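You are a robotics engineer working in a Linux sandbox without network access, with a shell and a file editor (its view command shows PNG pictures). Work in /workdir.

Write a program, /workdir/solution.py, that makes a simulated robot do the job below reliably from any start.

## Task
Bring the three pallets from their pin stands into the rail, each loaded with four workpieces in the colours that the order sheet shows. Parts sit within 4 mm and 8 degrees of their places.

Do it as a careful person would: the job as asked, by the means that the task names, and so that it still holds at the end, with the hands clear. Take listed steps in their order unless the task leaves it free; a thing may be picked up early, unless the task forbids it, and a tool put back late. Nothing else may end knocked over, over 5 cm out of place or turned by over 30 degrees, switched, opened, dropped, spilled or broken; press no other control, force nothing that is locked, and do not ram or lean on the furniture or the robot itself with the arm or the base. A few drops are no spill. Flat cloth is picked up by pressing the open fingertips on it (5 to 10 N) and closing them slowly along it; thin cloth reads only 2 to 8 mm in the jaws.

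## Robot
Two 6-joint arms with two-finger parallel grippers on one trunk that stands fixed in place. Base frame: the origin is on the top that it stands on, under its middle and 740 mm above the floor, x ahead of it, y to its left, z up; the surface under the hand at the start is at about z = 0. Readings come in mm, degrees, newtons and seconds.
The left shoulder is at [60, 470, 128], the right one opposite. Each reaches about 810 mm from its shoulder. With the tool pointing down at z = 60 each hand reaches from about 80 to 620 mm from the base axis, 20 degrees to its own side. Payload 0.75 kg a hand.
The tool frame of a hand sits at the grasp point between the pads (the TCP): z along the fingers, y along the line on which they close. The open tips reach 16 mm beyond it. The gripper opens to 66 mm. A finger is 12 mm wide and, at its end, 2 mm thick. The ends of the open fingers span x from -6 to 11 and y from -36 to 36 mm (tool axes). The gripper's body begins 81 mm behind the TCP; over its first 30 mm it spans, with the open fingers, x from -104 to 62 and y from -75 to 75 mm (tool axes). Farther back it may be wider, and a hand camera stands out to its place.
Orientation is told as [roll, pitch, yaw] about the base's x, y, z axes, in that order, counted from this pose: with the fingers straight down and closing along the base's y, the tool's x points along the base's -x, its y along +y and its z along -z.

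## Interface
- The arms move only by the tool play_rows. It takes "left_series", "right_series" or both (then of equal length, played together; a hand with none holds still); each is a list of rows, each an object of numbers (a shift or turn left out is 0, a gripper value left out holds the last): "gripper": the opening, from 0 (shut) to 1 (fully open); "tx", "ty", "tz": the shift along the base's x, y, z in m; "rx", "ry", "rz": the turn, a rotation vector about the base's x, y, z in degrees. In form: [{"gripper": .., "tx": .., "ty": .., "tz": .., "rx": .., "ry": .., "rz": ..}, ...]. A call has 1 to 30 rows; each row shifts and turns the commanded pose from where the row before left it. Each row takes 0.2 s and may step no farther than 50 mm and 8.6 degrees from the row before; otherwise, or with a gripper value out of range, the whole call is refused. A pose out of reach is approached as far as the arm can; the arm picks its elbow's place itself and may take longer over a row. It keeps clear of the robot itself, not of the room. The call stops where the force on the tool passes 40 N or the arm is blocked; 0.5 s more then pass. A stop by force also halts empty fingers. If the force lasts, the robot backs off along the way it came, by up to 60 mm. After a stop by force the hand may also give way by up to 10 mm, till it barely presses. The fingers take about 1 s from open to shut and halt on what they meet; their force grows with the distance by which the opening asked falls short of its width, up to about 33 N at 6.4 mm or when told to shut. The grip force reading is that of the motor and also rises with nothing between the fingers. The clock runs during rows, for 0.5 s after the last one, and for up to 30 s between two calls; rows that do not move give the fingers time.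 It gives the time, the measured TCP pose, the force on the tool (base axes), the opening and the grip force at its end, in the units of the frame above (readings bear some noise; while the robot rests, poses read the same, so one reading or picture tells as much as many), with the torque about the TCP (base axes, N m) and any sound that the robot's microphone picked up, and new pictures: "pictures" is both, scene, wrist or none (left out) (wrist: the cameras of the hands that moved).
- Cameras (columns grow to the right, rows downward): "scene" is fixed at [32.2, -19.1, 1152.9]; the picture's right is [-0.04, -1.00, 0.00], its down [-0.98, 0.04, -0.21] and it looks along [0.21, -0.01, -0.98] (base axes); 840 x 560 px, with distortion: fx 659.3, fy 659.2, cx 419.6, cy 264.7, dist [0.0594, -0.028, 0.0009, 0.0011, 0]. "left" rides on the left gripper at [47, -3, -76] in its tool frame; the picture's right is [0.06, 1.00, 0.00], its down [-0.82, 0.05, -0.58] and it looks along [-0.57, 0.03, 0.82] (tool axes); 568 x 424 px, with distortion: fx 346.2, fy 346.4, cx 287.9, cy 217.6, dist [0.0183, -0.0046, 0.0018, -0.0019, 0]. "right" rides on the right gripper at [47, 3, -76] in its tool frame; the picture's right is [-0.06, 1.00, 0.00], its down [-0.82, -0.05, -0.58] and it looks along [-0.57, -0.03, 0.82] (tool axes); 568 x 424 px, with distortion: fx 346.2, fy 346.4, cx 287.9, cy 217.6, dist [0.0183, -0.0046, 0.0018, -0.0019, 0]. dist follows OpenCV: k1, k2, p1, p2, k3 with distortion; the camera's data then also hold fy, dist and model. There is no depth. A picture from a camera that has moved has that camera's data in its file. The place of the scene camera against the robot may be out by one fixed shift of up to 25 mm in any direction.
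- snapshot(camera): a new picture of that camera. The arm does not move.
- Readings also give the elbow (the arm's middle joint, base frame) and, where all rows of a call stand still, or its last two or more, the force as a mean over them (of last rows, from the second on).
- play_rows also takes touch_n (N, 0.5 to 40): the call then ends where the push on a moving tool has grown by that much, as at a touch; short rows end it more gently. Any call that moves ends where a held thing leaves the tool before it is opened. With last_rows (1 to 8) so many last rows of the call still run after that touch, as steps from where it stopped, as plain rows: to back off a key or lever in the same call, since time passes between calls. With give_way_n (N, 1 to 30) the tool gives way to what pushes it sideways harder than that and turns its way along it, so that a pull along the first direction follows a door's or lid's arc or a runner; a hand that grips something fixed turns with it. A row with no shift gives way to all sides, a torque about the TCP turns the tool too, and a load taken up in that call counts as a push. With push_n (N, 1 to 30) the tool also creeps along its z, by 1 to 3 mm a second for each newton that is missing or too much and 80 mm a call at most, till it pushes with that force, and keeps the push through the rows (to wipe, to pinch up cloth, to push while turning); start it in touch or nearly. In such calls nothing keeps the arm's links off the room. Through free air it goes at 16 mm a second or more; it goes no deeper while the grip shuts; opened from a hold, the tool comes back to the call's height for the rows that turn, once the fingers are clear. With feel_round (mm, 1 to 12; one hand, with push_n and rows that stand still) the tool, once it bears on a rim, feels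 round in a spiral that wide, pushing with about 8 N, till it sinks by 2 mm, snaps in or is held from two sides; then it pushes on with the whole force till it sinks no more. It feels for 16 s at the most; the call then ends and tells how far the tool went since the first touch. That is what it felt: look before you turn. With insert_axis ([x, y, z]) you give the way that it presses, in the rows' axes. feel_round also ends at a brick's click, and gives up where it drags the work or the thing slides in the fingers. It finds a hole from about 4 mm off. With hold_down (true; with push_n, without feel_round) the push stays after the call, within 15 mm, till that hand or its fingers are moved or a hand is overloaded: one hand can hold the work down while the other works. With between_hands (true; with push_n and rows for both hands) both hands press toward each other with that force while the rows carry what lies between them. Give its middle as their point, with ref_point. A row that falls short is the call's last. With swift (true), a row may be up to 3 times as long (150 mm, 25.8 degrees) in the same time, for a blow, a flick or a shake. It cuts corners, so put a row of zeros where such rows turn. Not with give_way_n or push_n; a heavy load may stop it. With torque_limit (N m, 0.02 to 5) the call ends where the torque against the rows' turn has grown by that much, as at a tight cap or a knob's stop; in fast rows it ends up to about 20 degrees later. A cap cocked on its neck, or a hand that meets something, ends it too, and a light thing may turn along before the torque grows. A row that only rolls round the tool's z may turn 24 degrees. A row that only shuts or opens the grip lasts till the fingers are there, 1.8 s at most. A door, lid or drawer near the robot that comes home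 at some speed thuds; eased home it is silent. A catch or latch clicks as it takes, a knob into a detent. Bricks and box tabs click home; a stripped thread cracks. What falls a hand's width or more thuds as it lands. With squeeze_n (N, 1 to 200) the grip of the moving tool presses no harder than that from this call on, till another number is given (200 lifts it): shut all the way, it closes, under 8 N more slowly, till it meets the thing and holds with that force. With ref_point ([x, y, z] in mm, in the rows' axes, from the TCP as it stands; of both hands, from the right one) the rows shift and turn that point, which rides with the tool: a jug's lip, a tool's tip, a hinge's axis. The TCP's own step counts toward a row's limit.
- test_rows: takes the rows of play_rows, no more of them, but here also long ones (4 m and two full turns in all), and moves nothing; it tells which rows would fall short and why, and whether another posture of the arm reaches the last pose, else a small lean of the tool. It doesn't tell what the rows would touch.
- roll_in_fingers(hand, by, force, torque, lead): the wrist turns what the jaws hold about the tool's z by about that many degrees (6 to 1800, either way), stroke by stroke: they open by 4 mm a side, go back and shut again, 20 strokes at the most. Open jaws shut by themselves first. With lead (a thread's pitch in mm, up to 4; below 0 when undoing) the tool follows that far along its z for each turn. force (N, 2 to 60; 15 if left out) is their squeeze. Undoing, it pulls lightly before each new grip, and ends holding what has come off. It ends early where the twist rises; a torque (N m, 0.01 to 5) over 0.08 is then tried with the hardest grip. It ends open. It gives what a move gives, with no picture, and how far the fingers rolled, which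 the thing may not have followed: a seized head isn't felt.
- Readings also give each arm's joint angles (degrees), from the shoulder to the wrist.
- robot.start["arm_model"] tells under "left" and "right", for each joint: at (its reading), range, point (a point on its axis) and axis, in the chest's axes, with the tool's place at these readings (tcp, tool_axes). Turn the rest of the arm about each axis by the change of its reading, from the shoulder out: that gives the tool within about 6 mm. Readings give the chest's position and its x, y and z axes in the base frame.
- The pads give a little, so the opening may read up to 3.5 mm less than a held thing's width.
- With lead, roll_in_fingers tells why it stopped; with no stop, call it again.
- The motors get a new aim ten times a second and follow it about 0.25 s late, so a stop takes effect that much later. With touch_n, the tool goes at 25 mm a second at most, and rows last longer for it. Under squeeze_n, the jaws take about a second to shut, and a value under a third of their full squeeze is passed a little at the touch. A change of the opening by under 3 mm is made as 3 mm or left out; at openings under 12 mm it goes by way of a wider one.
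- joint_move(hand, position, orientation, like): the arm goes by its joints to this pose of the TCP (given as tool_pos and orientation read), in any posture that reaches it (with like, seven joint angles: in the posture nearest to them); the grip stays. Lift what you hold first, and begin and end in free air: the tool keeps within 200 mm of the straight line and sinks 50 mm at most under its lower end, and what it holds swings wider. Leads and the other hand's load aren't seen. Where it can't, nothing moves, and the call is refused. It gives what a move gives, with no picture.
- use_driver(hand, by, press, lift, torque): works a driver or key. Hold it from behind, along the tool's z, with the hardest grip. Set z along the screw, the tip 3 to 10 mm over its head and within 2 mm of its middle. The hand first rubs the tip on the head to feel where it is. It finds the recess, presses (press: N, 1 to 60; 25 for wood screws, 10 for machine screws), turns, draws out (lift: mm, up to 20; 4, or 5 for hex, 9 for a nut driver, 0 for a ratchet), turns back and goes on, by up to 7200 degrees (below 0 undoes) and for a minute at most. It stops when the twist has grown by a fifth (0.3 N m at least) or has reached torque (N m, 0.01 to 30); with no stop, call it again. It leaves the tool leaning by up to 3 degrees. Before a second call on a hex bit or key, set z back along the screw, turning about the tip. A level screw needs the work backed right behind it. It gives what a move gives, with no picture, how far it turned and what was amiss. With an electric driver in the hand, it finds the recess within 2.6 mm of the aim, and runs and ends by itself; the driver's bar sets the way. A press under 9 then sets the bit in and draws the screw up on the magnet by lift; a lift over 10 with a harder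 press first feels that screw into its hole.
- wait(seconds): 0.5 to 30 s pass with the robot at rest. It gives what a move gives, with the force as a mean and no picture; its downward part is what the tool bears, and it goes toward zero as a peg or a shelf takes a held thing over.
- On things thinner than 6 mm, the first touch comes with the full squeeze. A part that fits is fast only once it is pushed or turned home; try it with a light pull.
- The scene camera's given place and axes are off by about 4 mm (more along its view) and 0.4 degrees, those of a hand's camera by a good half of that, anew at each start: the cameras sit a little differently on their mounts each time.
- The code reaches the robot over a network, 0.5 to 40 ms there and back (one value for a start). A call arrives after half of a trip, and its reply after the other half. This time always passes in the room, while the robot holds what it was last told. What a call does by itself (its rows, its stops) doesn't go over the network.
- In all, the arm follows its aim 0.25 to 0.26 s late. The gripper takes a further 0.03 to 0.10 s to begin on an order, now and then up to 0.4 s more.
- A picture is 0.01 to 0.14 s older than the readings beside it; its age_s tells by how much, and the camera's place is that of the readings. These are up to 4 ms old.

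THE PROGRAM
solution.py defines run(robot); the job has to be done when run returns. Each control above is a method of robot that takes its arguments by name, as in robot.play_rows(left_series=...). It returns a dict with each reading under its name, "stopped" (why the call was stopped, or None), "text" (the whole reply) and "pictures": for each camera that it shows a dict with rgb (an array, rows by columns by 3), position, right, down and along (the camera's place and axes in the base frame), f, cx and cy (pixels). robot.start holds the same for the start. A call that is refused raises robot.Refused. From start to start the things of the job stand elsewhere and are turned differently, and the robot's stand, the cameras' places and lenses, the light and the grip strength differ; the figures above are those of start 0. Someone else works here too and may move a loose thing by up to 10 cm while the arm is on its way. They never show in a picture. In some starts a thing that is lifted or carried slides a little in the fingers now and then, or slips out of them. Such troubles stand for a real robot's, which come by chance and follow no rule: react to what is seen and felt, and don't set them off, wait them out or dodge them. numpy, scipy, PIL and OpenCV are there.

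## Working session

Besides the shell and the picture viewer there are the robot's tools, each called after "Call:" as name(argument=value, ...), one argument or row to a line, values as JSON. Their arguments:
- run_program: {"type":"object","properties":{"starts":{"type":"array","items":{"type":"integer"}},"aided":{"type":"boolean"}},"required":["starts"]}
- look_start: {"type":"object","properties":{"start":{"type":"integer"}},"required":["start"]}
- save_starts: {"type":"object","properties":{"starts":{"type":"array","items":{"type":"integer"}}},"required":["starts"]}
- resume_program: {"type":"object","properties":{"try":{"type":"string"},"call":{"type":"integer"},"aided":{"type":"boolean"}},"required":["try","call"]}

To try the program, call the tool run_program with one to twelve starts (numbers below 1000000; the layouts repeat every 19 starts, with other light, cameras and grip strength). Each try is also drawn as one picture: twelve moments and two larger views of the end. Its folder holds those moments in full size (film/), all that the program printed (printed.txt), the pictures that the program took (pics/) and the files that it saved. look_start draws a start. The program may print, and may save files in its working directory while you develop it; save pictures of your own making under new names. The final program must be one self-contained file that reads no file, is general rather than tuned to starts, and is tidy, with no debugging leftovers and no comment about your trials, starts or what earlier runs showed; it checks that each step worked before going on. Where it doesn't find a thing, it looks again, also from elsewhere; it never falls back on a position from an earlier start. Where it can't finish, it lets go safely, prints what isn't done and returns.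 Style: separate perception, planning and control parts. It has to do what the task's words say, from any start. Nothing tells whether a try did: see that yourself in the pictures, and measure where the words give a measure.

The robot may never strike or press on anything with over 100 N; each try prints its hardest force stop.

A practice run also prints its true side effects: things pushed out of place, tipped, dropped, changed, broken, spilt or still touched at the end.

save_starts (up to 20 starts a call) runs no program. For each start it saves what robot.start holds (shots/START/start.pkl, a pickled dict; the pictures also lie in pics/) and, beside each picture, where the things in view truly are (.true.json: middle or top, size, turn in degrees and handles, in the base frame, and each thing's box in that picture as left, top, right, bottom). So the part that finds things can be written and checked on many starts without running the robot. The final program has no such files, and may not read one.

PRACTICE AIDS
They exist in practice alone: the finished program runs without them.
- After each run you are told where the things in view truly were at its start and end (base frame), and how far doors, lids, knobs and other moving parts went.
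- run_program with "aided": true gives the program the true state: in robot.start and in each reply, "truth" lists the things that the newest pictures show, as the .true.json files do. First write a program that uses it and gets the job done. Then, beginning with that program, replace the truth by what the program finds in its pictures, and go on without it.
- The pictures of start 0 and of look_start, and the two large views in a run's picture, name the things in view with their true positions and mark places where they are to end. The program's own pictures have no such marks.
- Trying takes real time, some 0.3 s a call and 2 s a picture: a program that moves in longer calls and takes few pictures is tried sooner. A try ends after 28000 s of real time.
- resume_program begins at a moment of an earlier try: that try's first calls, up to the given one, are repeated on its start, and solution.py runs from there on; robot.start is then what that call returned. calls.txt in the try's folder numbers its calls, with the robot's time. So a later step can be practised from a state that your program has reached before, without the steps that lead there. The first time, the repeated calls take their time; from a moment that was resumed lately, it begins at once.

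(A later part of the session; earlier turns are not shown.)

```bash
cd /workdir; cat src/g_model.py src/h_arm.py src/m_plan.py
```

```text
# =============================================================================
# Control: the arm's kinematics, its errors and its friction
# =============================================================================

JOINTS = [0, 1, 3, 4, 5, 6]     # the readings that stand for real joints


class Chain:
    """The arm as its motors report it."""

    def __init__(self, start, hand):
        model = start["arm_model"][hand]
        chest = np.round(start["chest position"])
        self.home = np.array(model["at"], float)[JOINTS]
        self.limits = np.array(model["range"], float)[JOINTS]
        self.points = np.array(model["point"], float)[JOINTS] + chest
        self.axes = unit(np.array(model["axis"], float)[JOINTS])
        self.tool = Pose(model["tcp"] + chest, nearest_rotation(model["tool_axes"]))

    def forward(self, q):
        """The tool's pose, and each joint's axis with a point on it."""
        link, axes, points = Pose([0, 0, 0]), [], []
        for axis, point, change in zip(self.axes, self.points, q - self.home):
            axes.append(link.R @ axis)
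            points.append(link @ point)
            R = turn(axis * change)
            link = link @ Pose(point - R @ point, R)
        return link @ self.tool, np.array(axes), np.array(points)

    def pose(self, q):
        return self.forward(q)[0]

    def allows(self, q, margin):
        return np.all((q > self.limits[:, 0] + margin) & (q < self.limits[:, 1] - margin))

    def inverse(self, pose, q):
        """Joint angles near q that give this pose, or None."""
        for _ in range(40):
            here, axes, points = self.forward(q)
            change = np.linalg.lstsq(jacobian(axes, points, here.p), here.step_to(pose), rcond=None)[0]
            largest = np.abs(change).max()
            q = q + change * min(1, 15 / max(largest, 1e-9))
            if largest < 1e-2:
                return q
        return None


def jacobian(axes, points, point):
    return np.r_[np.radians(np.cross(axes, point - points)).T, axes.T]


class Calibration:
    """What lies between the readings and the tool's true pose in the world.

    A Kalman filter over six joint offsets, the sag of three joints under the
    hand's weight, the base's shift and a small turn of the camera.
    """

    SAGGING = [1, 2, 4]
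    SCATTER = np.diag([0.4, 0.4, 0.4, 0.12, 0.12, 0.12]) ** 2

    def __init__(self, chain, mount):
        self.chain, self.mount = chain, mount
        self.state = np.zeros(15)
        self.doubt = np.diag([2.0] * 6 + [0.5] * 3 + [15, 15, 1.5] + [0.2] * 3) ** 2

    def _loads(self, q):
        tool, axes, points = self.chain.forward(q)
        return np.sum(np.cross(Z, tool @ [0, 0, -130] - points) * axes, -1)[self.SAGGING] / 300

    def _offsets(self, q):
        offsets = self.state[:6].copy()
        offsets[self.SAGGING] += self.state[6:9] * self._loads(q)
        return offsets

    def tool(self, q):
        return self.chain.pose(q + self._offsets(q)).shifted(self.state[9:12])

    def camera(self, q):
        return self.tool(q) @ Pose(self.mount.p, turn(self.state[12:]) @ self.mount.R)

    def joints(self, pose, near):
        """The readings at which the tool truly has this pose, or None."""
        offsets = self._offsets(near)
        true = self.chain.inverse(pose.shifted(-self.state[9:12]), near + offsets)
        return None if true is None else true - self._offsets(true - offsets)

    def _slopes(self, q):
        tool, axes, points = self.chain.forward(q + self._offsets(q))
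        moves = jacobian(axes, points, tool @ self.mount.p)
        return np.c_[moves, moves[:, self.SAGGING] * self._loads(q), np.eye(6, 3), np.r_[np.zeros((3, 3)), tool.R]]

    def camera_doubt(self, q):
        slopes = self._slopes(q)
        return slopes @ self.doubt @ slopes.T + self.SCATTER

    def learn(self, q, step, information):
        """Take in that the camera was found this step away from where it was expected."""
        spread = self.doubt @ self._slopes(q).T
        weight = information @ np.linalg.inv(np.eye(6) + self.camera_doubt(q) @ information)
        if step @ weight @ step > 35:
            return False
        self.state = self.state + spread @ weight @ step
        self.doubt = self.doubt - spread @ weight @ spread.T
        return True


class Friction:
    """How far each joint trails its command: a bias, plus a dead band against the way it turns."""

    def __init__(self):
        self.state = np.c_[np.zeros(6), [0.28, 0.6, 0.42, 0.2, 0.12, 0.25]]
        self.doubt = np.tile(np.diag([0.7, 0.07]) ** 2, (6, 1, 1))

    def lead(self, way):
        return self.state[:, 0] + way * self.state[:, 1]

    def forget(self, degrees):
        self.doubt += np.diag([degrees, degrees / 10]) ** 2

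    def learn(self, way, lag):
        row = np.c_[np.ones(6), way]
        spread = np.einsum("jab,jb->ja", self.doubt, row)
        expected = np.sum(spread * row, -1) + 0.1 ** 2 + ((1 - np.abs(way)) * self.state[:, 1]) ** 2
        gain = spread / expected[:, None]
        self.state += gain * (lag - self.lead(way))[:, None]
        self.state[:, 1] = np.clip(self.state[:, 1], 0.05, 1.0)
        self.doubt -= gain[:, :, None] * spread[:, None, :]


def read_pose(reply, hand):
    roll, pitch, yaw = reply[hand + "_orientation"]
    return Pose(reply[hand + "_tool_pos"], turn(Z * yaw) @ turn(Y * pitch) @ turn(X * roll) @ downward(Z).R)


def read_joints(chain, reply, hand):
    """Joint angles from the tool's pose, which is read more finely than they are."""
    coarse = np.array(reply[hand + "_joint angles"], float)[JOINTS]
    fine = chain.inverse(read_pose(reply, hand), coarse)
    return fine if fine is not None and np.abs(fine - coarse).max() < 0.5 else coarse


# =============================================================================
# Control: moving, gripping and looking with one arm
# =============================================================================

FULL_OPENING = 66.0
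SWIFT, STEADY, GENTLE = 36.0, 14.0, 4.0     # strides, in mm a row
STILL = {"tx": 0.0}


class Arm:
    """One arm, commanded and read in the world frame."""

    DEAD_ZONE = 0.04        # a joint is not turned round for less

    def __init__(self, robot, hand):
        self.robot, self.hand = robot, hand
        self.chain = Chain(robot.start, hand)
        self.calibration = Calibration(self.chain, camera_mount(hand))
        self.friction = Friction()
        self.slot_phase = None      # set once the arm has found its place among the slots
        self._read(robot.start)
        self.command, self.way, self.adrift = self.q, np.zeros(6), True

    @property
    def pose(self):
        return self.calibration.tool(self.q)

    @property
    def shoulder(self):
        return self.chain.points[1] + self.calibration.state[9:12]

    def reaches(self, pose, bend=27):
        """Whether the tool gets there with the elbow still bent and no joint near its end."""
        q = self.calibration.joints(pose, self.chain.home)
        return q is not None and q[2] > bend and self.chain.allows(q, 6)

    def within_reach(self, pose):
        """The pose, drawn toward the shoulder as far as is needed to reach it."""
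        inward = unit((self.shoulder - pose.p) * [1, 1, 0])
        for distance in range(0, 120, 4):
            if self.reaches(pose.shifted(inward * distance)):
                return pose.shifted(inward * distance)
        raise Trouble(f"the {self.hand} hand cannot reach that place")

    def move(self, *goals, stride=SWIFT, opening=None, free=True):
        """Go in straight lines through the goals; gives the shift that is left to the last.

        Each joint is led by its friction.  What is left after a move that
        ends free of any touch corrects that lead.
        """
        poses = [pose for start, goal in zip((self.pose, *goals), goals) for pose in straight(start, goal, stride)]
        first, q, way, commands = self.q, self.q, self.way, []
        for pose in poses:
            aim = self.calibration.joints(pose, q)
            if aim is None or not self.chain.allows(aim, 2):
                raise Trouble(f"the {self.hand} hand cannot follow that way")
            turning = ((aim - q) * way > 0) | (np.abs(aim - q) > self.DEAD_ZONE)
            q, way = np.where(turning, aim, q), np.where(turning, np.sign(aim - q), way)
            commands.append(q + self.friction.lead(way))
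        rows = self._rows([self.command, *commands]) + [STILL]
        if opening is not None:
            rows[0]["gripper"] = opening / FULL_OPENING
        self.command, self.way = commands[-1], way
        self._play(rows)
        left = goals[-1].p - self.pose.p
        self.friction.forget(0.03 + 0.012 * np.abs(self.q - first).max())
        if self.adrift:
            self.command, self.adrift = self.q + self.friction.lead(way), False
        elif free and norm(left) > 30:
            raise Trouble(f"the {self.hand} hand is held up")
        elif free:
            self.friction.learn(way, self.command - self.q)
        return left

    def settle(self, goal, tolerance, tries=3):
        """Creep to a pose until the tool is within a tolerance of it sideways."""
        for _ in range(tries):
            left = goal.p - self.pose.p
            if norm(left[:2]) < tolerance and abs(left[2]) < 2:
                return
            self.move(goal, stride=GENTLE)

    def set_opening(self, opening):
        self._play([{"gripper": opening / FULL_OPENING}, STILL, STILL])
        self.friction.forget(0.15)

    def picture(self):
        """What the hand's camera shows, at the pose where it is reckoned to be."""
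        reply = self._play([STILL], pictures="wrist")
        return View(reply["pictures"][self.hand]).at(self.calibration.camera(self.q))

    def look(self):
        """A picture without the fingers; the slots in it refine the calibration."""
        view = self.picture()
        mask_fingers(view, self.calibration.mount, self.gap)
        if self.slot_phase is not None:
            found = fit_slots(view, self.slot_phase, self.calibration.camera_doubt(self.q))
            if found:
                self.calibration.learn(self.q, *found)
        return view.at(self.calibration.camera(self.q))

    def _rows(self, commands):
        poses, rows = [self.chain.pose(q) for q in commands], []
        for start, end in zip(poses, poses[1:]):
            step = start.step_to(end)
            count = int(max(norm(step[:3]) / 49, norm(step[3:]) / 8.4)) + 1
            values = (np.r_[step[:3] / 1000, step[3:]] / count).tolist()
            rows += [dict(zip(("tx", "ty", "tz", "rx", "ry", "rz"), values)) for _ in range(count)]
        return rows

    def _play(self, rows, **options):
        for i in range(0, len(rows), 30):
            reply = self.robot.play_rows(**{self.hand + "_series": rows[i:i + 30]}, **options)
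            self._read(reply)
            if reply["stopped"]:
                self.command, self.way, self.adrift = self.q + self.friction.lead(0), np.zeros(6), True
                raise Trouble(reply["stopped"])
        return reply

    def _read(self, reply):
        self.q = read_joints(self.chain, reply, self.hand)
        self.gap = reply[self.hand + "_finger_gap"]


# =============================================================================
# Planning: room for the gripper
# =============================================================================

CARRY_HEIGHT = 74.0                 # passes over the handles in the rail
ROOM, WAY_ROOM = 6.0, 14.0          # wanted round the gripper at rest, and on its way


@dataclass(frozen=True)
class Handling:
    """How a kind of thing is taken and put down; heights are along its own axis."""
    shape: object
    bottom: float
    held_at: float
    approach: float         # how far above its grasp the fingers are still clear of it
    width: float            # the gap that the jaws read round it
    opening: float          # for coming to it
    release: float          # the opening for letting it go
    mouth: float            # how far above its place it first meets the guides
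    viewpoint: tuple        # where it is looked at from, in the frame of its grasp


PIECE = Handling(piece_outline, -PIECE_HEIGHT / 2, 8, 21, 38.8, 54, 46, 11.3, (0, 0, -50))
PALLET = Handling(pallet_outline, 0, 42, 28, 15.1, 34, 26, 23, (45, 0, -65))


def handling(thing):
    return PALLET if thing.kind == "pallet" else PIECE


class Solid:
    """A box about a pose, with its upright edges rounded."""

    def __init__(self, pose, half, rounding=0.0):
        self.local, self.half, self.rounding = pose.inverse(), np.array(half, float), rounding

    def distance(self, points):
        def outside(excess):
            return norm(np.maximum(excess, 0)) + np.minimum(excess.max(-1), 0)

        excess = np.abs(self.local @ points) - self.half
        return outside(np.c_[outside(excess[:, :2] + self.rounding) - self.rounding, excess[:, 2]])


def column(foot, radius, height):
    return Solid(foot @ Pose(Z * height / 2), [radius, radius, height / 2], radius)


def solids_of(thing):
    if thing.kind != "pallet":
        return [column(thing.pose @ Pose(Z * PIECE.bottom), PIECE_RADIUS, PIECE_HEIGHT)]
    return [Solid(thing.pose @ Pose(Z * POCKET_RIM / 2), [PALLET_HALF, PALLET_HALF, POCKET_RIM / 2], 25),
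            column(thing.pose, HANDLE_RADIUS, HANDLE_TOP)]


def fixture_solids(rail, sheet):
    """The bench, the camera's mast, the rail, the stands and the sheet."""
    solids = [Solid(Pose(-50 * Z), [2000, 2000, 50]), column(Pose(0 * Z), 24, 1000), column(Pose(0 * Z), 55, 30),
              Solid(sheet @ Pose([SHEET_LENGTH / 2, 0, -80]), [SHEET_LENGTH / 2, SHEET_WIDTH / 2, 80])]
    for bay in BAYS:
        middle = bay_pose(rail, bay).raised(0)
        solids.append(column(Pose([rail[0] + STAND_SETBACK, rail[1] + (1 - bay) * STAND_PITCH, 0]),
                             PIN_OFFSET + PIN_RADIUS, PIN_TOP))
        for side in (-1, 1):
            solids += [Solid(middle.shifted(X * side * 56.5), [1.5, 68, WALL_TOP]),
                       Solid(middle.shifted(X * side * 58), [2.5, 18, 26]),
                       Solid(middle.shifted(Y * side * BAY_PITCH / 2), [WALL_INNER, 5, 14])]
    return solids


def gripper_points(opening):
    """Points on the fingers, the camera and the gripper's body, in the tool frame."""
    sections = [(16.5, (-2, 3.5, 9), 3), (8, (-3, 10), 7), (0, (-5, 12), 10), (-15, (-7, 15), 18),
                (-35, (-10, 18), 26), (-60, (-14, 22), 36)]     # z, the xs across, thickness
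    fingers = [[x, side * (opening / 2 + y), z] for z, xs, thickness in sections
               for x in xs for y in (0, thickness) for side in (-1, 1)]
    return np.concatenate([fingers, grid([32, 62], [-22, 0, 22], [-62]),
                           grid(np.linspace(-104, 62, 7), np.linspace(-75, 75, 7), [-81, -130])])


def load_points(thing, grip):
    """Points on the underside of a held thing, in the tool frame."""
    radius = 63 if thing.kind == "pallet" else PIECE_RADIUS
    return grip @ np.concatenate([circle(Z * handling(thing).bottom, r, 20).points for r in (radius / 2, radius)])


def clearance(points, poses, solids):
    cloud = np.concatenate([pose @ points for pose in poses])
    return min(solid.distance(cloud).min() for solid in solids)


def lifted(pose, points, height=CARRY_HEIGHT):
    """The pose, raised as far as is needed for all the points to be at or above a height."""
    return pose.shifted(Z * max(0.0, height - (pose @ points)[:, 2].min()))


def route(arm, goal, points, solids):
    """Poses for going up, across and down to a goal, by the lowest way that has room."""
    ways = []
    for height in CARRY_HEIGHT + np.array([0, 10, 25, 55, 90]):
        up, over = lifted(arm.pose, points, height), lifted(goal, points, height)
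        near, far = sorted((up, over), key=lambda pose: pose.p[0])
        bend = up.moved(up.step_to(over) / 2)
        bend.p[:2] = near.p[0], far.p[1]
        for detour, way in enumerate(([up, over], [up, bend, over])):
            poses = [pose for start, end in zip(way, way[1:]) for pose in straight(start, end, 25)]
            if all(arm.reaches(pose, 22) for pose in way):
                room = min(clearance(points, poses, solids), WAY_ROOM)
                ways.append((room - 0.01 * height - detour, room, way))
                if room == WAY_ROOM:
                    return way + [goal]
    if not ways or max(ways, key=lambda way: way[0])[1] < 0:
        raise Trouble(f"there is no clear way for the {arm.hand} hand")
    return max(ways, key=lambda way: way[0])[2] + [goal]


def best_pose(arm, options, points, solids, rise):
    """Of (penalty, pose) options, the one that weighs room best against its penalty.

    The arm has to reach it, and to be able to rise from it by so much.
    """
    best, merit = None, -np.inf
    for penalty, pose in sorted(options, key=lambda option: option[0]):
        if ROOM - penalty <= merit:
            break
        room = min(clearance(points, [pose], solids), ROOM)
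        if room > 0 and room - penalty > merit and arm.reaches(pose) and arm.reaches(pose.shifted(Z * rise)):
            best, merit = pose, room - penalty
    if best is None:
        raise Trouble(f"there is no room for the {arm.hand} hand")
    return best


def plan_grasp(arm, thing, yaw, solids):
    """Tool pose for taking a thing: about this yaw, and square to the thing, as far as there is room."""
    rule, options = handling(thing), []
    axis = thing.pose.axis if thing.pose.tilt > 5 else Z
    for roll in yaw + np.arange(-180, 180, 15):
        for lean in span(40, 8):
            R = turn_onto(Z, axis) @ downward(Z, roll).R @ turn(Y * lean)
            pose = Pose(thing.pose @ (Z * rule.held_at) - R @ PAD, R)
            if abs(pose.yaw) < 85 and pose.tilt > 135:
                options.append((0.04 * abs(roll - yaw) + 0.2 * abs(lean) + 0.1 * (180 - pose.tilt), pose))
    rise = max(rule.approach + 12, CARRY_HEIGHT + 10 - thing.pose.p[2] - rule.bottom)
    return best_pose(arm, options, gripper_points(rule.opening), solids, rise)


def plan_release(arm, thing, grip, target, yaw, solids):
    """Tool pose that stands a held thing at a target, at about this yaw."""
    rule = handling(thing)
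    if thing.kind == "pallet":
        poses = [target @ upright([0, 0, 0], quarter) @ grip.inverse() for quarter in (0, 90, 180, 270)]
    else:
        turns = [downward(Z, yaw + extra).R for extra in span(90, 15)]
        turns = [turn_onto(R @ grip.axis, Z) @ R for R in turns]
        poses = [Pose(target.p - R @ grip.p, R) for R in turns]
    options = [(0.1 * abs(pose.yaw - yaw), pose) for pose in poses if abs(pose.yaw) < 100]
    return best_pose(arm, options, gripper_points(rule.release), solids, CARRY_HEIGHT - target.p[2] - rule.bottom)


# =============================================================================
# Planning: what goes where, and by which hand
# =============================================================================

class Place(NamedTuple):
    bay: int
    corner: tuple = None    # a pocket; None stands for the bay itself

    def __str__(self):
        bay = f"the {('left', 'middle', 'right')[self.bay]} bay"
        if self.corner is None:
            return bay
        return f"the {'back' if self.corner[0] > 0 else 'front'} {'left' if self.corner[1] > 0 else 'right'} pocket of {bay}"

    @property
    def yaw(self):
        """The tool's yaw at which the fingers have most room here."""
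        return 45.0 * self.corner[0] * self.corner[1] if self.corner else 0.0


class Bench:
    """What is known to be where, and what is still to do."""

    REACH, EASY_REACH, HANDOVER = 590.0, 480.0, 5000.0

    def __init__(self, rail, sheet):
        self.rail, self.sheet = rail, sheet
        self.wanted = {Place(bay): "pallet" for bay in BAYS}
        self.things, self.bare = [], None
        self.done = {}              # place: the thing that was seen, from close by, to sit in it
        self.setbacks = Counter()   # by place

    def refresh(self, view):
        """Take stock from a picture of the scene camera."""
        self.sheet = find_sheet(view) or self.sheet
        done = {place: thing for place, thing in self.done.items()
                if place.corner is None and handle_blueness(view, thing.pose) > 0.5}
        pallets = list(done.values())
        pallets += [pallet for pallet in find_pallets(view, self.sheet)
                    if all(apart(pallet.pose.p, known.pose.p) > PALLET_HALF for known in pallets)]
        pieces = find_pieces(view, self.sheet, pallets)
        for place in self.done:
            if place.corner and Place(place.bay) in done:
                done.update({place: piece for piece in pieces if piece.kind == self.wanted[place]
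                             and apart(piece.pose.p, self.pose_of(place).p) < 6})
        self.done, self.things, self.bare = done, pallets + pieces, bare_bench(view)

    def pose_of(self, place):
        if place.corner is None:
            return bay_pose(self.rail, place.bay)
        return seat(self.done[Place(place.bay)].pose, place.corner)

    def loose(self):
        return [thing for thing in self.things if thing not in self.done.values()]

    def open_places(self):
        return [place for place in self.wanted if place not in self.done]

    def pieces_on(self, pallet):
        return [thing for thing in self.things
                if thing.kind != "pallet" and apart(thing.pose.p, pallet.pose.p) < PALLET_HALF]

    def solids(self, but=()):
        return fixture_solids(self.rail, self.sheet) + [
            solid for thing in self.things if thing not in but for solid in solids_of(thing)]

    def blockers(self, thing, place):
        """Loose things that would be under this one at a place."""
        def size(one):
            return PALLET_HALF + 4 if one.kind == "pallet" else PIECE_RADIUS + 2

        return [other for other in self.loose() if other is not thing
                and apart(other.pose.p, self.pose_of(place).p) < size(thing) + size(other)]

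    def strain(self, arm, point):
        distance = apart(point, arm.shoulder)
        return self.HANDOVER * (distance > self.REACH) + 3 * max(0, distance - self.EASY_REACH)

    def effort(self, arm, thing, place):
        start, end = thing.pose.p, self.pose_of(place).p
        return apart(start, end) + 2 * self.strain(arm, start) + self.strain(arm, end)

    def next_move(self, arms, busy):
        """(arm, thing, place) for the next step, or None; a place of None means out of the way."""
        places = [place for place in self.open_places() if place.corner is None] or self.open_places()
        things = self.loose()
        costs = np.array([[min(self.effort(arm, thing, place) for arm in arms) if thing.kind == self.wanted[place]
                           else 1e6 for place in places] for thing in things]).reshape(len(things), len(places))
        moves = [(min(arms, key=lambda arm: self.effort(arm, things[i], places[j])), things[i], places[j])
                 for i, j in zip(*linear_sum_assignment(costs)) if costs[i, j] < 1e6]

        def rank(move):
            arm, thing, place = move
            in_rail = np.all(np.abs(thing.pose.p - self.rail)[:2] < [WALL_OUTER, 1.5 * BAY_PITCH])
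            return (self.setbacks[place] // 2, bool(self.blockers(thing, place)), not in_rail,
                    arm is not busy, -abs(place.bay - 1), place)

        if not moves:
            return None
        arm, thing, place = min(moves, key=rank)
        for blocker in self.blockers(thing, place):
            return min(arms, key=lambda arm: apart(blocker.pose.p, arm.shoulder)), blocker, None
        return arm, thing, place if self.effort(arm, thing, place) < self.HANDOVER else None

    def free_spot(self, thing, arms):
        """A pose on the bare bench for a thing: near it, and in reach of both hands if that can be."""
        points, room = self.bare
        need = 75 if thing.kind == "pallet" else 42
        points = points[(room > need - 12) & (points[:, 0] > 110) & (points[:, 0] < 520)]
        for solid in self.solids([thing])[1:]:
            points = points[solid.distance(points + Z * 10) > need]
        distances = np.array([apart(points, arm.shoulder) for arm in arms])
        costs = (apart(points, thing.pose.p) + 1000 * np.sum(distances > self.REACH - 40, 0)
                 + 1e4 * (distances.min(0) < 200))
        if not len(points):
            raise Trouble("there is no free spot on the bench")
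        return Pose(points[costs.argmin()] - Z * handling(thing).bottom)
```

Call:
run_program(
  starts=[0,14,6],
)

```text
start 0: the program ran to its end; ended at 682 s after 374 calls; force stops 0; side effects: none; picture: runs/007_start0/film.png
truly, at the start (base frame, mm): practice pallet middle [410.0, 235.0, 82.0], turned -90.0 degrees; practice pallet middle [410.0, 75.0, 82.0], turned -90.0 degrees; practice pallet middle [410.0, -85.0, 82.0], turned -90.0 degrees; tall red workpiece middle [329.0, 421.0, 19.0], turned 79.0 degrees; tall silver workpiece middle [274.0, 504.0, 19.0], turned 79.0 degrees; tall red workpiece middle [315.0, 353.0, 19.0], turned 79.0 degrees; tall black workpiece middle [246.0, 366.0, 19.0], turned 79.0 degrees; tall silver workpiece middle [342.0, 490.0, 19.0], turned 79.0 degrees; tall black workpiece middle [411.0, -295.0, 19.0], turned 73.0 degrees; tall black workpiece middle [260.0, 435.0, 19.0], turned 79.0 degrees; tall silver workpiece middle [364.0, -207.0, 19.0], turned 73.0 degrees; tall black workpiece middle [391.0, -362.0, 19.0], turned 73.0 degrees; tall red workpiece middle [324.0, -341.0, 19.0], turned 73.0 degrees; tall silver workpiece middle [431.0, -228.0, 19.0], turned 73.0 degrees; tall red workpiece middle [344.0, -274.0, 19.0], turned 73.0 degrees; green centre cap middle [435.0, -705.0, 8.0], turned -90.0 degrees
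truly, at the end (base frame, mm): practice pallet middle [259.0, 198.0, 31.0], turned -90.0 degrees; practice pallet middle [260.0, 75.0, 31.0], turned -90.0 degrees; practice pallet middle [261.0, -49.0, 31.0], turned -90.0 degrees; tall red workpiece middle [233.0, 225.0, 21.0], turned 79.0 degrees; tall silver workpiece middle [232.0, 172.0, 21.0], turned 79.0 degrees; tall red workpiece middle [285.0, 226.0, 21.0], turned 79.0 degrees; tall black workpiece middle [287.0, 102.0, 21.0], turned 79.0 degrees; tall silver workpiece middle [232.0, 102.0, 21.0], turned 79.0 degrees; tall black workpiece middle [233.0, 47.0, 21.0], turned 73.0 degrees; tall black workpiece middle [286.0, 171.0, 21.0], turned 79.0 degrees; tall silver workpiece middle [288.0, -23.0, 21.0], turned 73.0 degrees; tall black workpiece middle [234.0, -22.0, 21.0], turned 72.0 degrees; tall red workpiece middle [234.0, -76.0, 21.0], turned 73.0 degrees; tall silver workpiece middle [287.0, 49.0, 21.0], turned 73.0 degrees; tall red workpiece middle [287.0, -75.0, 21.0], turned 73.0 degrees; blue supply tray middle [294.0, 428.0, 7.0], turned -101.0 degrees
8.6 
[357 t644]    mv lower l [ 295.9  107.5   60.6] left [ 0.2 -0.1 -0.7] rot 0.3 gap 38.6 
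[358 t645]    mv lower l [ 295.9  107.5   54.6] left [-0.0 -0.2 -0.4] rot 0.3 gap 38.6 
[359 t647]    mv lower l [ 295.9  107.5   46.2] left [ 1.4 -1.1  1.1] rot 0.5 gap 38.6 F [-0.9, 1.6, 1.1]
[360 t648]    mv lower l [ 295.9  107.5   40.8] left [ 0.2 -0.1 -0.3] rot 0.1 gap 38.6 F [0.9, -2.3, 2.9]
[361 t649]    grip 46 45.6
[362 t651]    mv travel l [ 296.2  108.1   90.7] left [ 0.0  0.4  0.5] rot 0.1 gap 45.6 
[363 t653]    mv travel l [ 296.5  108.4   88.3] left [ 0.5  0.1  0.7] rot 0.3 gap 65.7 
[364 t654]    cal look True [ 0.1 -0.0 -0.0] [-0.0  1.0  0.0] /10
[364 t654]   look examine left cpu 0.1
[364 t654]    fit locate_piece [ 293.7  106.0   24.3] yaw 0.0 tilt 1.5 sup 0.55 seen 1.00 cpu 0.0
[364 t654]    tumbled_piece locate_piece [ 294.5  108.6   22.5] yaw -61.7 tilt 12.6 sup 0.41 seen 1.00 cpu 0.6
[364 t654]   miss 0.00 black [ 293.7  106.0   24.3]
[365 t656]    mv travel l [ 296.0  108.5   90.5] left [-0.7 -0.3 -0.3] rot 0.1 gap 65.7 
[366 t660]    mv travel l [ 224.5  202.1  119.3] left [-1.0  0.2 -4.3] rot 1.5 gap 65.7 
[367 t660]    cal look True [ 0.0  0.0  0.2] [ 0.0  0.0  0.0] /10
[367 t660]   look examine left cpu 0.1
[367 t660]    settle_pallet locate_pallet [ 266.6  202.8    3.2] yaw -0.0 tilt 0.2 sup 0.81 seen 1.00 cpu 0.1
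[367 t660]   miss 1.77 pallet [ 266.6  202.8    3.2]
[368 t663]    mv travel l [ 225.6   78.7  119.3] left [ 0.5 -1.4  6.9] rot 1.0 gap 65.7 
[369 t664]    cal look True [-0.0  0.0  0.1] [-0.0 -0.0 -0.0] /10
[369 t664]   look examine left cpu 0.1
[369 t664]    settle_pallet locate_pallet [ 267.0   79.4    3.3] yaw 0.4 tilt 0.2 sup 0.75 seen 0.99 cpu 0.1
[369 t664]   miss 1.63 pallet [ 267.0   79.4    3.3]
[370 t669]    mv travel l [ 300.0  560.0  230.0] left [-4.0  2.5 -2.0] rot 1.8 gap 65.7 
[371 t675]    mv travel r [226.3 -45.5 119.3] left [-1.0  6.2  0.1] rot 1.6 gap 65.9 
[372 t676]    cal look True [ 0.2  0.0  0.1] [-1.0  1.0  0.0] /10
[372 t676]   look examine right cpu 0.1
[372 t676]    settle_pallet locate_pallet [268.0 -45.8   3.7] yaw -0.4 tilt 0.2 sup 0.71 seen 0.96 cpu 0.1
[372 t676]   miss 1.13 pallet [268.0 -45.8   3.7]
[373 t682]    mv travel r [ 300.0 -560.0  230.0] left [-5.9 -1.1 -0.4] rot 1.8 gap 65.9 
[374 t682] SURVEY cpu 5.5 rail [ 268.2   79.0    3.0] sheet [ 523.7  101.0    5.8] order rbrsbssbsrbr done 15
All three pallets are in the rail, loaded as the sheet shows.
real 757 cpu 47 calls 375 looks 63

start 14: the program ran to its end; ended at 812 s after 419 calls; force stops 0; side effects: none; picture: runs/007_start14/film.png
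truly, at the start (base frame, mm): practice pallet middle [410.0, 235.0, 82.0], turned -90.0 degrees; practice pallet middle [410.0, 75.0, 82.0], turned -90.0 degrees; practice pallet middle [410.0, -85.0, 82.0], turned -90.0 degrees; tall red workpiece middle [312.0, 436.0, 19.0], turned 54.0 degrees; tall silver workpiece middle [297.0, 534.0, 19.0], turned 54.0 degrees; tall red workpiece middle [271.0, 380.0, 19.0], turned 54.0 degrees; tall black workpiece middle [214.0, 421.0, 19.0], turned 54.0 degrees; tall silver workpiece middle [354.0, 492.0, 19.0], turned 54.0 degrees; tall black workpiece middle [311.0, -342.0, 19.0], turned 66.0 degrees; tall black workpiece middle [256.0, 477.0, 19.0], turned 54.0 degrees; tall silver workpiece middle [276.0, -250.0, 19.0], turned 66.0 degrees; tall black workpiece middle [283.0, -406.0, 19.0], turned 66.0 degrees; tall red workpiece middle [219.0, -377.0, 19.0], turned 66.0 degrees; tall silver workpiece middle [340.0, -278.0, 19.0], turned 66.0 degrees; tall red workpiece middle [247.0, -314.0, 19.0], turned 66.0 degrees; blue supply tray middle [284.0, 457.0, 7.0], turned -126.0 degrees
truly, at the end (base frame, mm): practice pallet middle [259.0, 200.0, 31.0], turned -88.0 degrees; practice pallet middle [261.0, 75.0, 31.0], turned -90.0 degrees; practice pallet middle [261.0, -47.0, 31.0], turned -90.0 degrees; tall red workpiece middle [285.0, 229.0, 21.0], turned 83.0 degrees; tall silver workpiece middle [234.0, 172.0, 21.0], turned 55.0 degrees; tall red workpiece middle [231.0, 227.0, 21.0], turned 70.0 degrees; tall black workpiece middle [214.0, 421.0, 19.0], turned 54.0 degrees; tall silver workpiece middle [234.0, 102.0, 21.0], turned 54.0 degrees; tall black workpiece middle [233.0, 47.0, 21.0], turned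 66.0 degrees; tall black workpiece middle [289.0, 174.0, 21.0], turned 55.0 degrees; tall silver workpiece middle [287.0, -21.0, 21.0], turned 66.0 degrees; tall black workpiece middle [234.0, -20.0, 21.0], turned 66.0 degrees; tall red workpiece middle [235.0, -73.0, 21.0], turned 66.0 degrees; tall silver workpiece middle [288.0, 48.0, 21.0], turned 66.0 degrees; tall red workpiece middle [288.0, -74.0, 21.0], turned 66.0 degrees; blue supply tray middle [284.0, 457.0, 7.0], turned -126.0 degrees
6.1   19.6]
[391 t763]    mv pick l [ 223.2  418.3   69.6] left [ 2.3 -0.9 -2.4] rot 0.3 gap 54.0 
[392 t764]    mv pick l [ 223.2  418.3   57.6] left [ 3.0 -1.4 -4.4] rot 0.1 gap 54.0 
[393 t766]    mv settle l [ 223.2  418.3   57.6] left [ 3.2 -1.5 -4.3] rot 0.1 gap 54.0 
[394 t767]    mv settle l [ 223.2  418.3   57.6] left [ 1.5 -0.9 -1.3] rot 0.1 gap 54.0 
[395 t768]    mv settle l [ 223.2  418.3   57.6] left [ 1.8 -1.2 -0.3] rot 0.4 gap 54.0 
[396 t769]    mv pick l [ 223.2  418.3   36.6] left [  0.9  -1.2 -21.0] rot 0.1 gap 54.0 F [3.5, -0.7, 3.6]
[397 t770]    mv pick l [ 223.2  418.3   57.6] left [  2.8  -0.7 -14.9] rot 1.2 gap 54.0 F [-1.7, -0.3, -5.0]
Taking a fresh look: the fingers do not get down round the black
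[398 t771]    mv travel l [ 220.4  419.0   91.1] left [ -2.7   1.7 -12.8] rot 1.1 gap 54.0 
[399 t775]    mv travel l [ 300.0  560.0  230.0] left [-20.2  -7.2   7.2] rot 1.2 gap 65.9 
[400 t775] SURVEY cpu 5.5 rail [ 267.6   69.0    3.0] sheet [ 515.7  157.7    5.4] order rbrsbssbsrbr done 14
      loose black [ 221.6  416.7   18.2] yaw 0 tilt 0 shade 0.21
[400 t775] MOVE left black [ 221.6  416.7   18.2] -> the back left pocket of the middle bay
[401 t784]    mv travel l [ 223.7  418.8   85.2] left [ 11.8  -6.4 -11.8] rot 1.3 gap 65.9 
[402 t784]    cal look True [ 0.3 -0.1 -0.2] [-0.0 -1.0  0.0] /10
[402 t784]   look examine left cpu 0.1
[402 t784]    fit locate_piece [ 221.1  416.2   19.4] yaw -0.0 tilt 0.3 sup 0.60 seen 1.00 cpu 0.0
[402 t784]   miss inf black [ 221.1  416.2   19.4]
[403 t786]    mv pick l [ 223.3  418.3   69.4] left [ 11.3  -4.8 -20.8] rot 1.0 gap 54.0 
Taking a fresh look: the left hand is held up
[405 t789]    mv travel l [ 209.6  423.6   90.9] left [  8.0  -2.1 -21.0] rot 0.8 gap 54.0 
Taking a fresh look: the left hand is held up
Taking a fresh look: the left hand is held up
Taking a fresh look: the left hand is held up
Taking a fresh look: the left hand is held up
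Taking a fresh look: the left hand is held up
Taking a fresh look: the left hand is held up
Taking a fresh look: the left hand is held up
Taking a fresh look: the left hand is held up
Taking a fresh look: the left hand is held up
Taking a fresh look: the left hand is held up
Taking a fresh look: the left hand is held up
Taking a fresh look: the left hand is held up
Taking a fresh look: the left hand is held up
Could not draw back: the left hand is held up
Not done: black in the back left pocket of the middle bay.
real 848 cpu 80 calls 420 looks 72

start 6: the program ran to its end; ended at 735 s after 405 calls; force stops 0; side effects: none; picture: runs/007_start6/film.png
truly, at the start (base frame, mm): practice pallet middle [410.0, 185.0, 82.0], turned -90.0 degrees; practice pallet middle [410.0, 25.0, 82.0], turned -90.0 degrees; practice pallet middle [532.0, -276.0, 28.0], turned -150.0 degrees; tall red workpiece middle [373.0, 416.0, 19.0], turned 69.0 degrees; tall silver workpiece middle [333.0, 506.0, 19.0], turned 69.0 degrees; tall red workpiece middle [348.0, 351.0, 19.0], turned 69.0 degrees; tall black workpiece middle [283.0, 376.0, 19.0], turned 69.0 degrees; tall silver workpiece middle [398.0, 482.0, 19.0], turned 69.0 degrees; tall black workpiece middle [311.0, -340.0, 19.0], turned 98.0 degrees; tall black workpiece middle [308.0, 441.0, 19.0], turned 69.0 degrees; tall silver workpiece middle [233.0, -280.0, 19.0], turned 98.0 degrees; tall black workpiece middle [320.0, -409.0, 19.0], turned 98.0 degrees; tall red workpiece middle [251.0, -418.0, 19.0], turned 98.0 degrees; tall silver workpiece middle [302.0, -270.0, 19.0], turned 98.0 degrees; tall red workpiece middle [242.0, -349.0, 19.0], turned 98.0 degrees; green centre cap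 middle [435.0, -755.0, 8.0], turned -90.0 degrees
truly, at the end (base frame, mm): practice pallet middle [260.0, 148.0, 31.0], turned -90.0 degrees; practice pallet middle [259.0, 24.0, 31.0], turned -90.0 degrees; practice pallet middle [262.0, -97.0, 31.0], turned 180.0 degrees; tall red workpiece middle [233.0, 175.0, 21.0], turned 69.0 degrees; tall silver workpiece middle [232.0, 120.0, 21.0], turned 68.0 degrees; tall red workpiece middle [287.0, 174.0, 21.0], turned 70.0 degrees; tall black workpiece middle [286.0, 121.0, 21.0], turned 69.0 degrees; tall silver workpiece middle [232.0, 51.0, 21.0], turned 69.0 degrees; tall black workpiece middle [233.0, -3.0, 21.0], turned 112.0 degrees; tall black workpiece middle [287.0, 51.0, 21.0], turned 70.0 degrees; tall silver workpiece middle [286.0, -2.0, 21.0], turned 98.0 degrees; tall black workpiece middle [235.0, -70.0, 21.0], turned 97.0 degrees; tall red workpiece middle [289.0, -125.0, 21.0], turned 97.0 degrees; tall silver workpiece middle [289.0, -71.0, 21.0], turned 97.0 degrees; tall red workpiece middle [235.0, -124.0, 21.0], turned 97.0 degrees; blue supply tray middle [341.0, 429.0, 7.0], turned -111.0 degrees
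62.6  158.0    3.5] yaw -0.1 tilt 0.4 sup 0.77 seen 1.00 cpu 0.1
[384 t694]   miss 1.54 pallet [ 262.6  158.0    3.5]
[385 t697]    mv travel l [ 220.9   32.8  119.5] left [-1.0 -1.1  6.1] rot 0.7 gap 65.5 
[386 t698]    cal look True [ 0.2 -0.0  0.5] [ 0.0  0.0  1.0] /10
[386 t698]   look examine left cpu 0.1
[386 t698]    settle_pallet locate_pallet [ 262.5   33.6    3.4] yaw 0.3 tilt 0.6 sup 0.71 seen 1.00 cpu 0.1
[386 t698]   miss 1.65 pallet [ 262.5   33.6    3.4]
[387 t704]    mv travel l [ 300.0  560.0  230.0] left [-2.1  0.7 -2.1] rot 2.1 gap 65.5 
[388 t709]    mv travel r [220.8 -91.3 119.3] left [ 0.6  2.3  2.1] rot 1.4 gap 65.8 
[389 t710]    cal look True [ 0.4 -0.0  0.1] [-0.0  1.0 -0.0] /10
[389 t710]   look examine right cpu 0.1
[389 t710]    settle_pallet locate_pallet [262.0 -90.9   3.7] yaw -0.0 tilt 0.2 sup 0.68 seen 1.00 cpu 0.1
[389 t710]   miss 2.03 pallet [262.0 -90.9   3.7]
[390 t712]    mv pick r [265.0 -90.7  94.7] left [ 0.6  0.2  1.0] rot 0.4 gap 33.8 
[391 t714]    mv pick r [265.0 -90.7  82.7] left [-0.8 -0.8 -2.1] rot 0.5 gap 33.8 
[392 t715]    mv settle r [265.0 -90.7  82.7] left [-0.3 -0.7 -1.1] rot 0.3 gap 33.8 
[393 t717]    mv pick r [265.0 -90.7  54.7] left [-0.6  0.7  1.1] rot 0.1 gap 33.8 F [0.2, 0.7, 2.8]
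[394 t718]    grip 0 15.1
[395 t719]    mv centre r [267.9 -90.1  56.3] left [ 1.4  1.5  2.8] rot 0.5 gap 15.1 
[396 t720]    mv settle r [267.9 -90.1  55.8] left [ 0.8  0.5  2.1] rot 0.6 gap 15.1 
[397 t722]    mv settle r [267.9 -90.1  55.8] left [-0.5  0.9  1.6] rot 0.4 gap 15.1 
[398 t723]    mv settle r [267.9 -90.1  55.8] left [-0.1  0.8  1.0] rot 0.4 gap 15.1 
[399 t724]    mv centre r [267.9 -90.1  53.3] left [-0.6 -0.1 -1.8] rot 0.5 gap 15.1 F [5.6, 10.2, -5.7]
[400 t725]    grip 26 26.2
[401 t727]    mv travel r [269.2 -88.2  91.4] left [-0.4 -2.0 -5.1] rot 0.7 gap 26.2 
[402 t728]    mv travel r [221.9 -90.0 119.0] left [-0.5 -0.8 -3.0] rot 0.6 gap 66.0 
[403 t729]    cal look True [-0.0  0.0  0.1] [ 1.0  0.0 -0.0] /10
[403 t729]   look examine right cpu 0.1
[403 t729]    settle_pallet locate_pallet [265.1 -89.4   3.8] yaw -0.5 tilt 0.3 sup 0.69 seen 1.00 cpu 0.1
[403 t729]   miss 1.68 pallet [265.1 -89.4   3.8]
[404 t735]    mv travel r [ 300.0 -560.0  230.0] left [-1.7  1.0  1.2] rot 1.0 gap 66.0 
[405 t735] SURVEY cpu 5.4 rail [ 263.9   34.0    3.0] sheet [ 510.9   91.6    5.0] order rbrsbssbsrbr done 15
All three pallets are in the rail, loaded as the sheet shows.
real 887 cpu 53 calls 406 looks 68
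```

View /workdir/runs/007_start14/film.png

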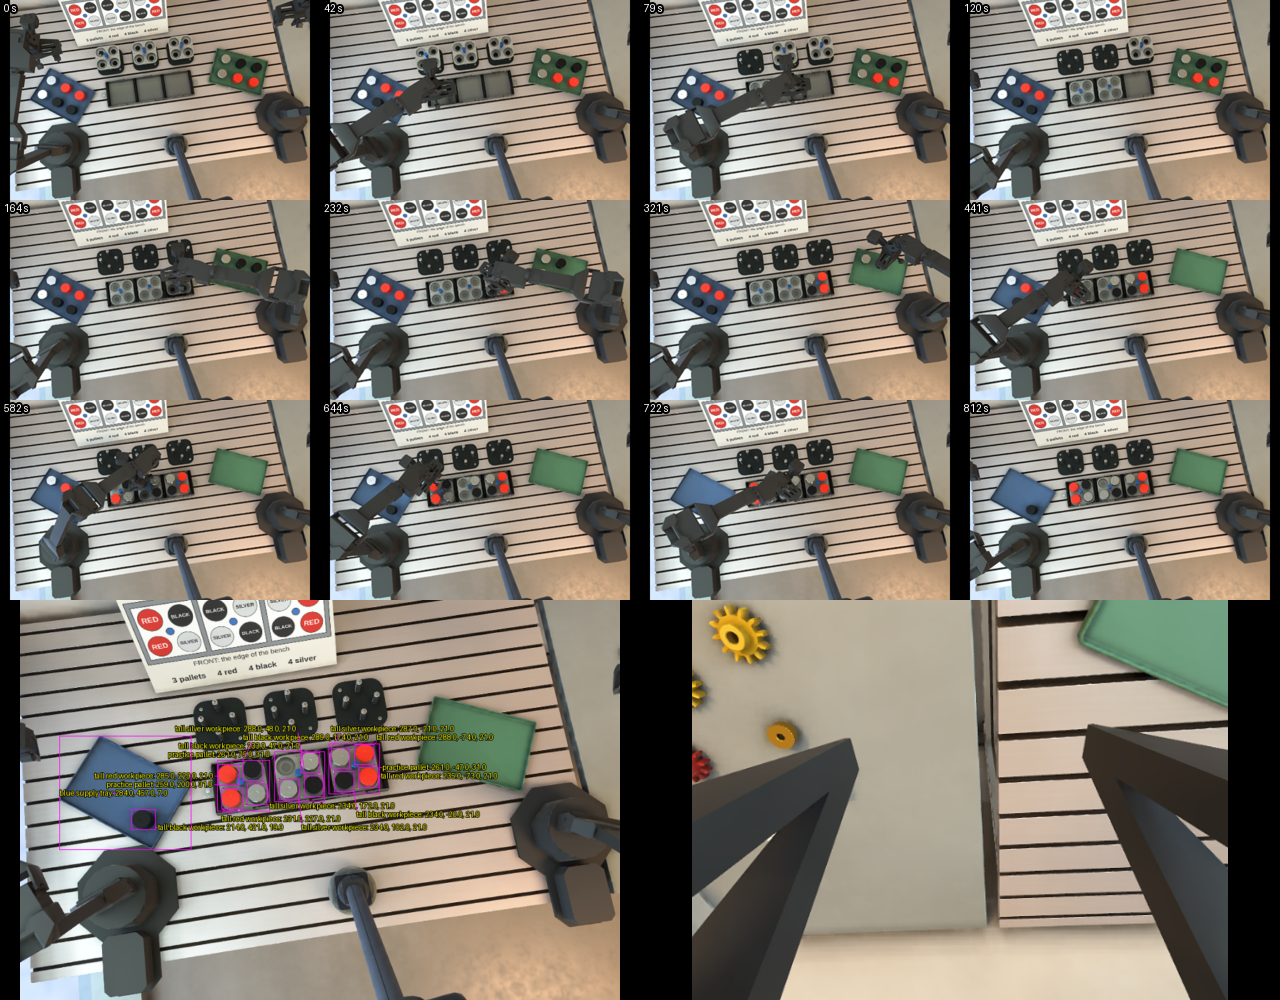

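```bash
cd /workdir; grep -n "MOVE\|Taking\|STOP\|SURVEY\|Putting" runs/007_start14/printed.txt | head -70
```

```text
3:[3 t5] SURVEY cpu 5.5 rail [ 270.0   69.0    3.0] sheet [ 515.5  157.7    5.6] order rbrsbssbs?br done 0
32:[11 t37] MOVE left pallet [ 416.6  230.0   54.3] -> the left bay
67:[36 t76] MOVE left pallet [ 417.0   70.1   53.5] -> the middle bay
101:[61 t114] MOVE right pallet [416.2 -89.4  55.1] -> the right bay
146:[92 t178] MOVE right red [ 225.5 -382.5   18.9] -> the front right pocket of the right bay
175:[110 t210] MOVE right black [ 289.9 -411.1   18.1] -> the front left pocket of the right bay
205:[129 t245] MOVE right red [ 254.1 -318.2   19.7] -> the back right pocket of the right bay
237:[150 t280] MOVE right silver [ 282.9 -253.9   19.1] -> the back left pocket of the right bay
265:[169 t314] MOVE right black [ 318.4 -347.0   18.4] -> the front right pocket of the middle bay
296:[188 t348] MOVE right silver [ 346.8 -282.7   19.0] -> the back right pocket of the middle bay
326:[208 t384] MOVE left silver [ 304.6  529.7   18.3] -> the front right pocket of the left bay
355:[227 t422] MOVE left red [ 277.8  375.1   19.2] -> the front left pocket of the left bay
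386:[246 t457] MOVE left black [ 263.4  473.2   17.6] -> the back right pocket of the left bay
453:Taking a fresh look: the fingers missed the black
456:[297 t552] SURVEY cpu 5.6 rail [ 267.6   69.0    3.0] sheet [ 515.4  157.7    5.8] order rbrsbssbsrbr done 11
461:[297 t552] MOVE left black [ 294.7  167.1   21.0] -> the back right pocket of the left bay
472:Taking a fresh look: the fingers do not get down round the black
475:[308 t592] SURVEY cpu 5.3 rail [ 267.6   69.0    3.0] sheet [ 515.8  157.7    5.2] order rbrsbssbsrbr done 11
480:[308 t592] MOVE left red [ 319.6  431.7   18.3] -> the back left pocket of the left bay
492:Taking a fresh look: the red is not where it was
494:[315 t610] SURVEY cpu 5.5 rail [ 267.6   69.0    3.0] sheet [ 515.6  157.6    5.5] order rbrsbssbsrbr done 11
499:[315 t610] MOVE left red [ 267.1  395.6   18.9] -> the back left pocket of the left bay
552:[350 t671] MOVE left black [ 294.7  167.1   21.0] -> the back left pocket of the middle bay
560:Taking a fresh look: there is no room for the left hand
563:[356 t685] SURVEY cpu 5.3 rail [ 267.6   69.0    3.0] sheet [ 515.5  157.6    5.5] order rbrsbssbsrbr done 12
567:[356 t685] MOVE left silver [ 361.0  488.3   18.2] -> the front left pocket of the middle bay
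597:[376 t724] MOVE left black [ 221.6  416.7   18.3] -> the back left pocket of the middle bay
608:Taking a fresh look: the fingers do not get down round the black
611:[386 t742] SURVEY cpu 5.4 rail [ 267.6   69.0    3.0] sheet [ 515.6  157.7    5.4] order rbrsbssbsrbr done 13
614:[386 t742] MOVE left black [ 293.7  168.9   21.3] -> the back right pocket of the left bay
621:[388 t753] MOVE left black [ 221.6  416.7   18.1] -> the back left pocket of the middle bay
635:Taking a fresh look: the fingers do not get down round the black
638:[400 t775] SURVEY cpu 5.5 rail [ 267.6   69.0    3.0] sheet [ 515.7  157.7    5.4] order rbrsbssbsrbr done 14
640:[400 t775] MOVE left black [ 221.6  416.7   18.2] -> the back left pocket of the middle bay
647:Taking a fresh look: the left hand is held up
649:Taking a fresh look: the left hand is held up
650:Taking a fresh look: the left hand is held up
651:Taking a fresh look: the left hand is held up
652:Taking a fresh look: the left hand is held up
653:Taking a fresh look: the left hand is held up
654:Taking a fresh look: the left hand is held up
655:Taking a fresh look: the left hand is held up
656:Taking a fresh look: the left hand is held up
657:Taking a fresh look: the left hand is held up
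658:Taking a fresh look: the left hand is held up
659:Taking a fresh look: the left hand is held up
660:Taking a fresh look: the left hand is held up
661:Taking a fresh look: the left hand is held up
```

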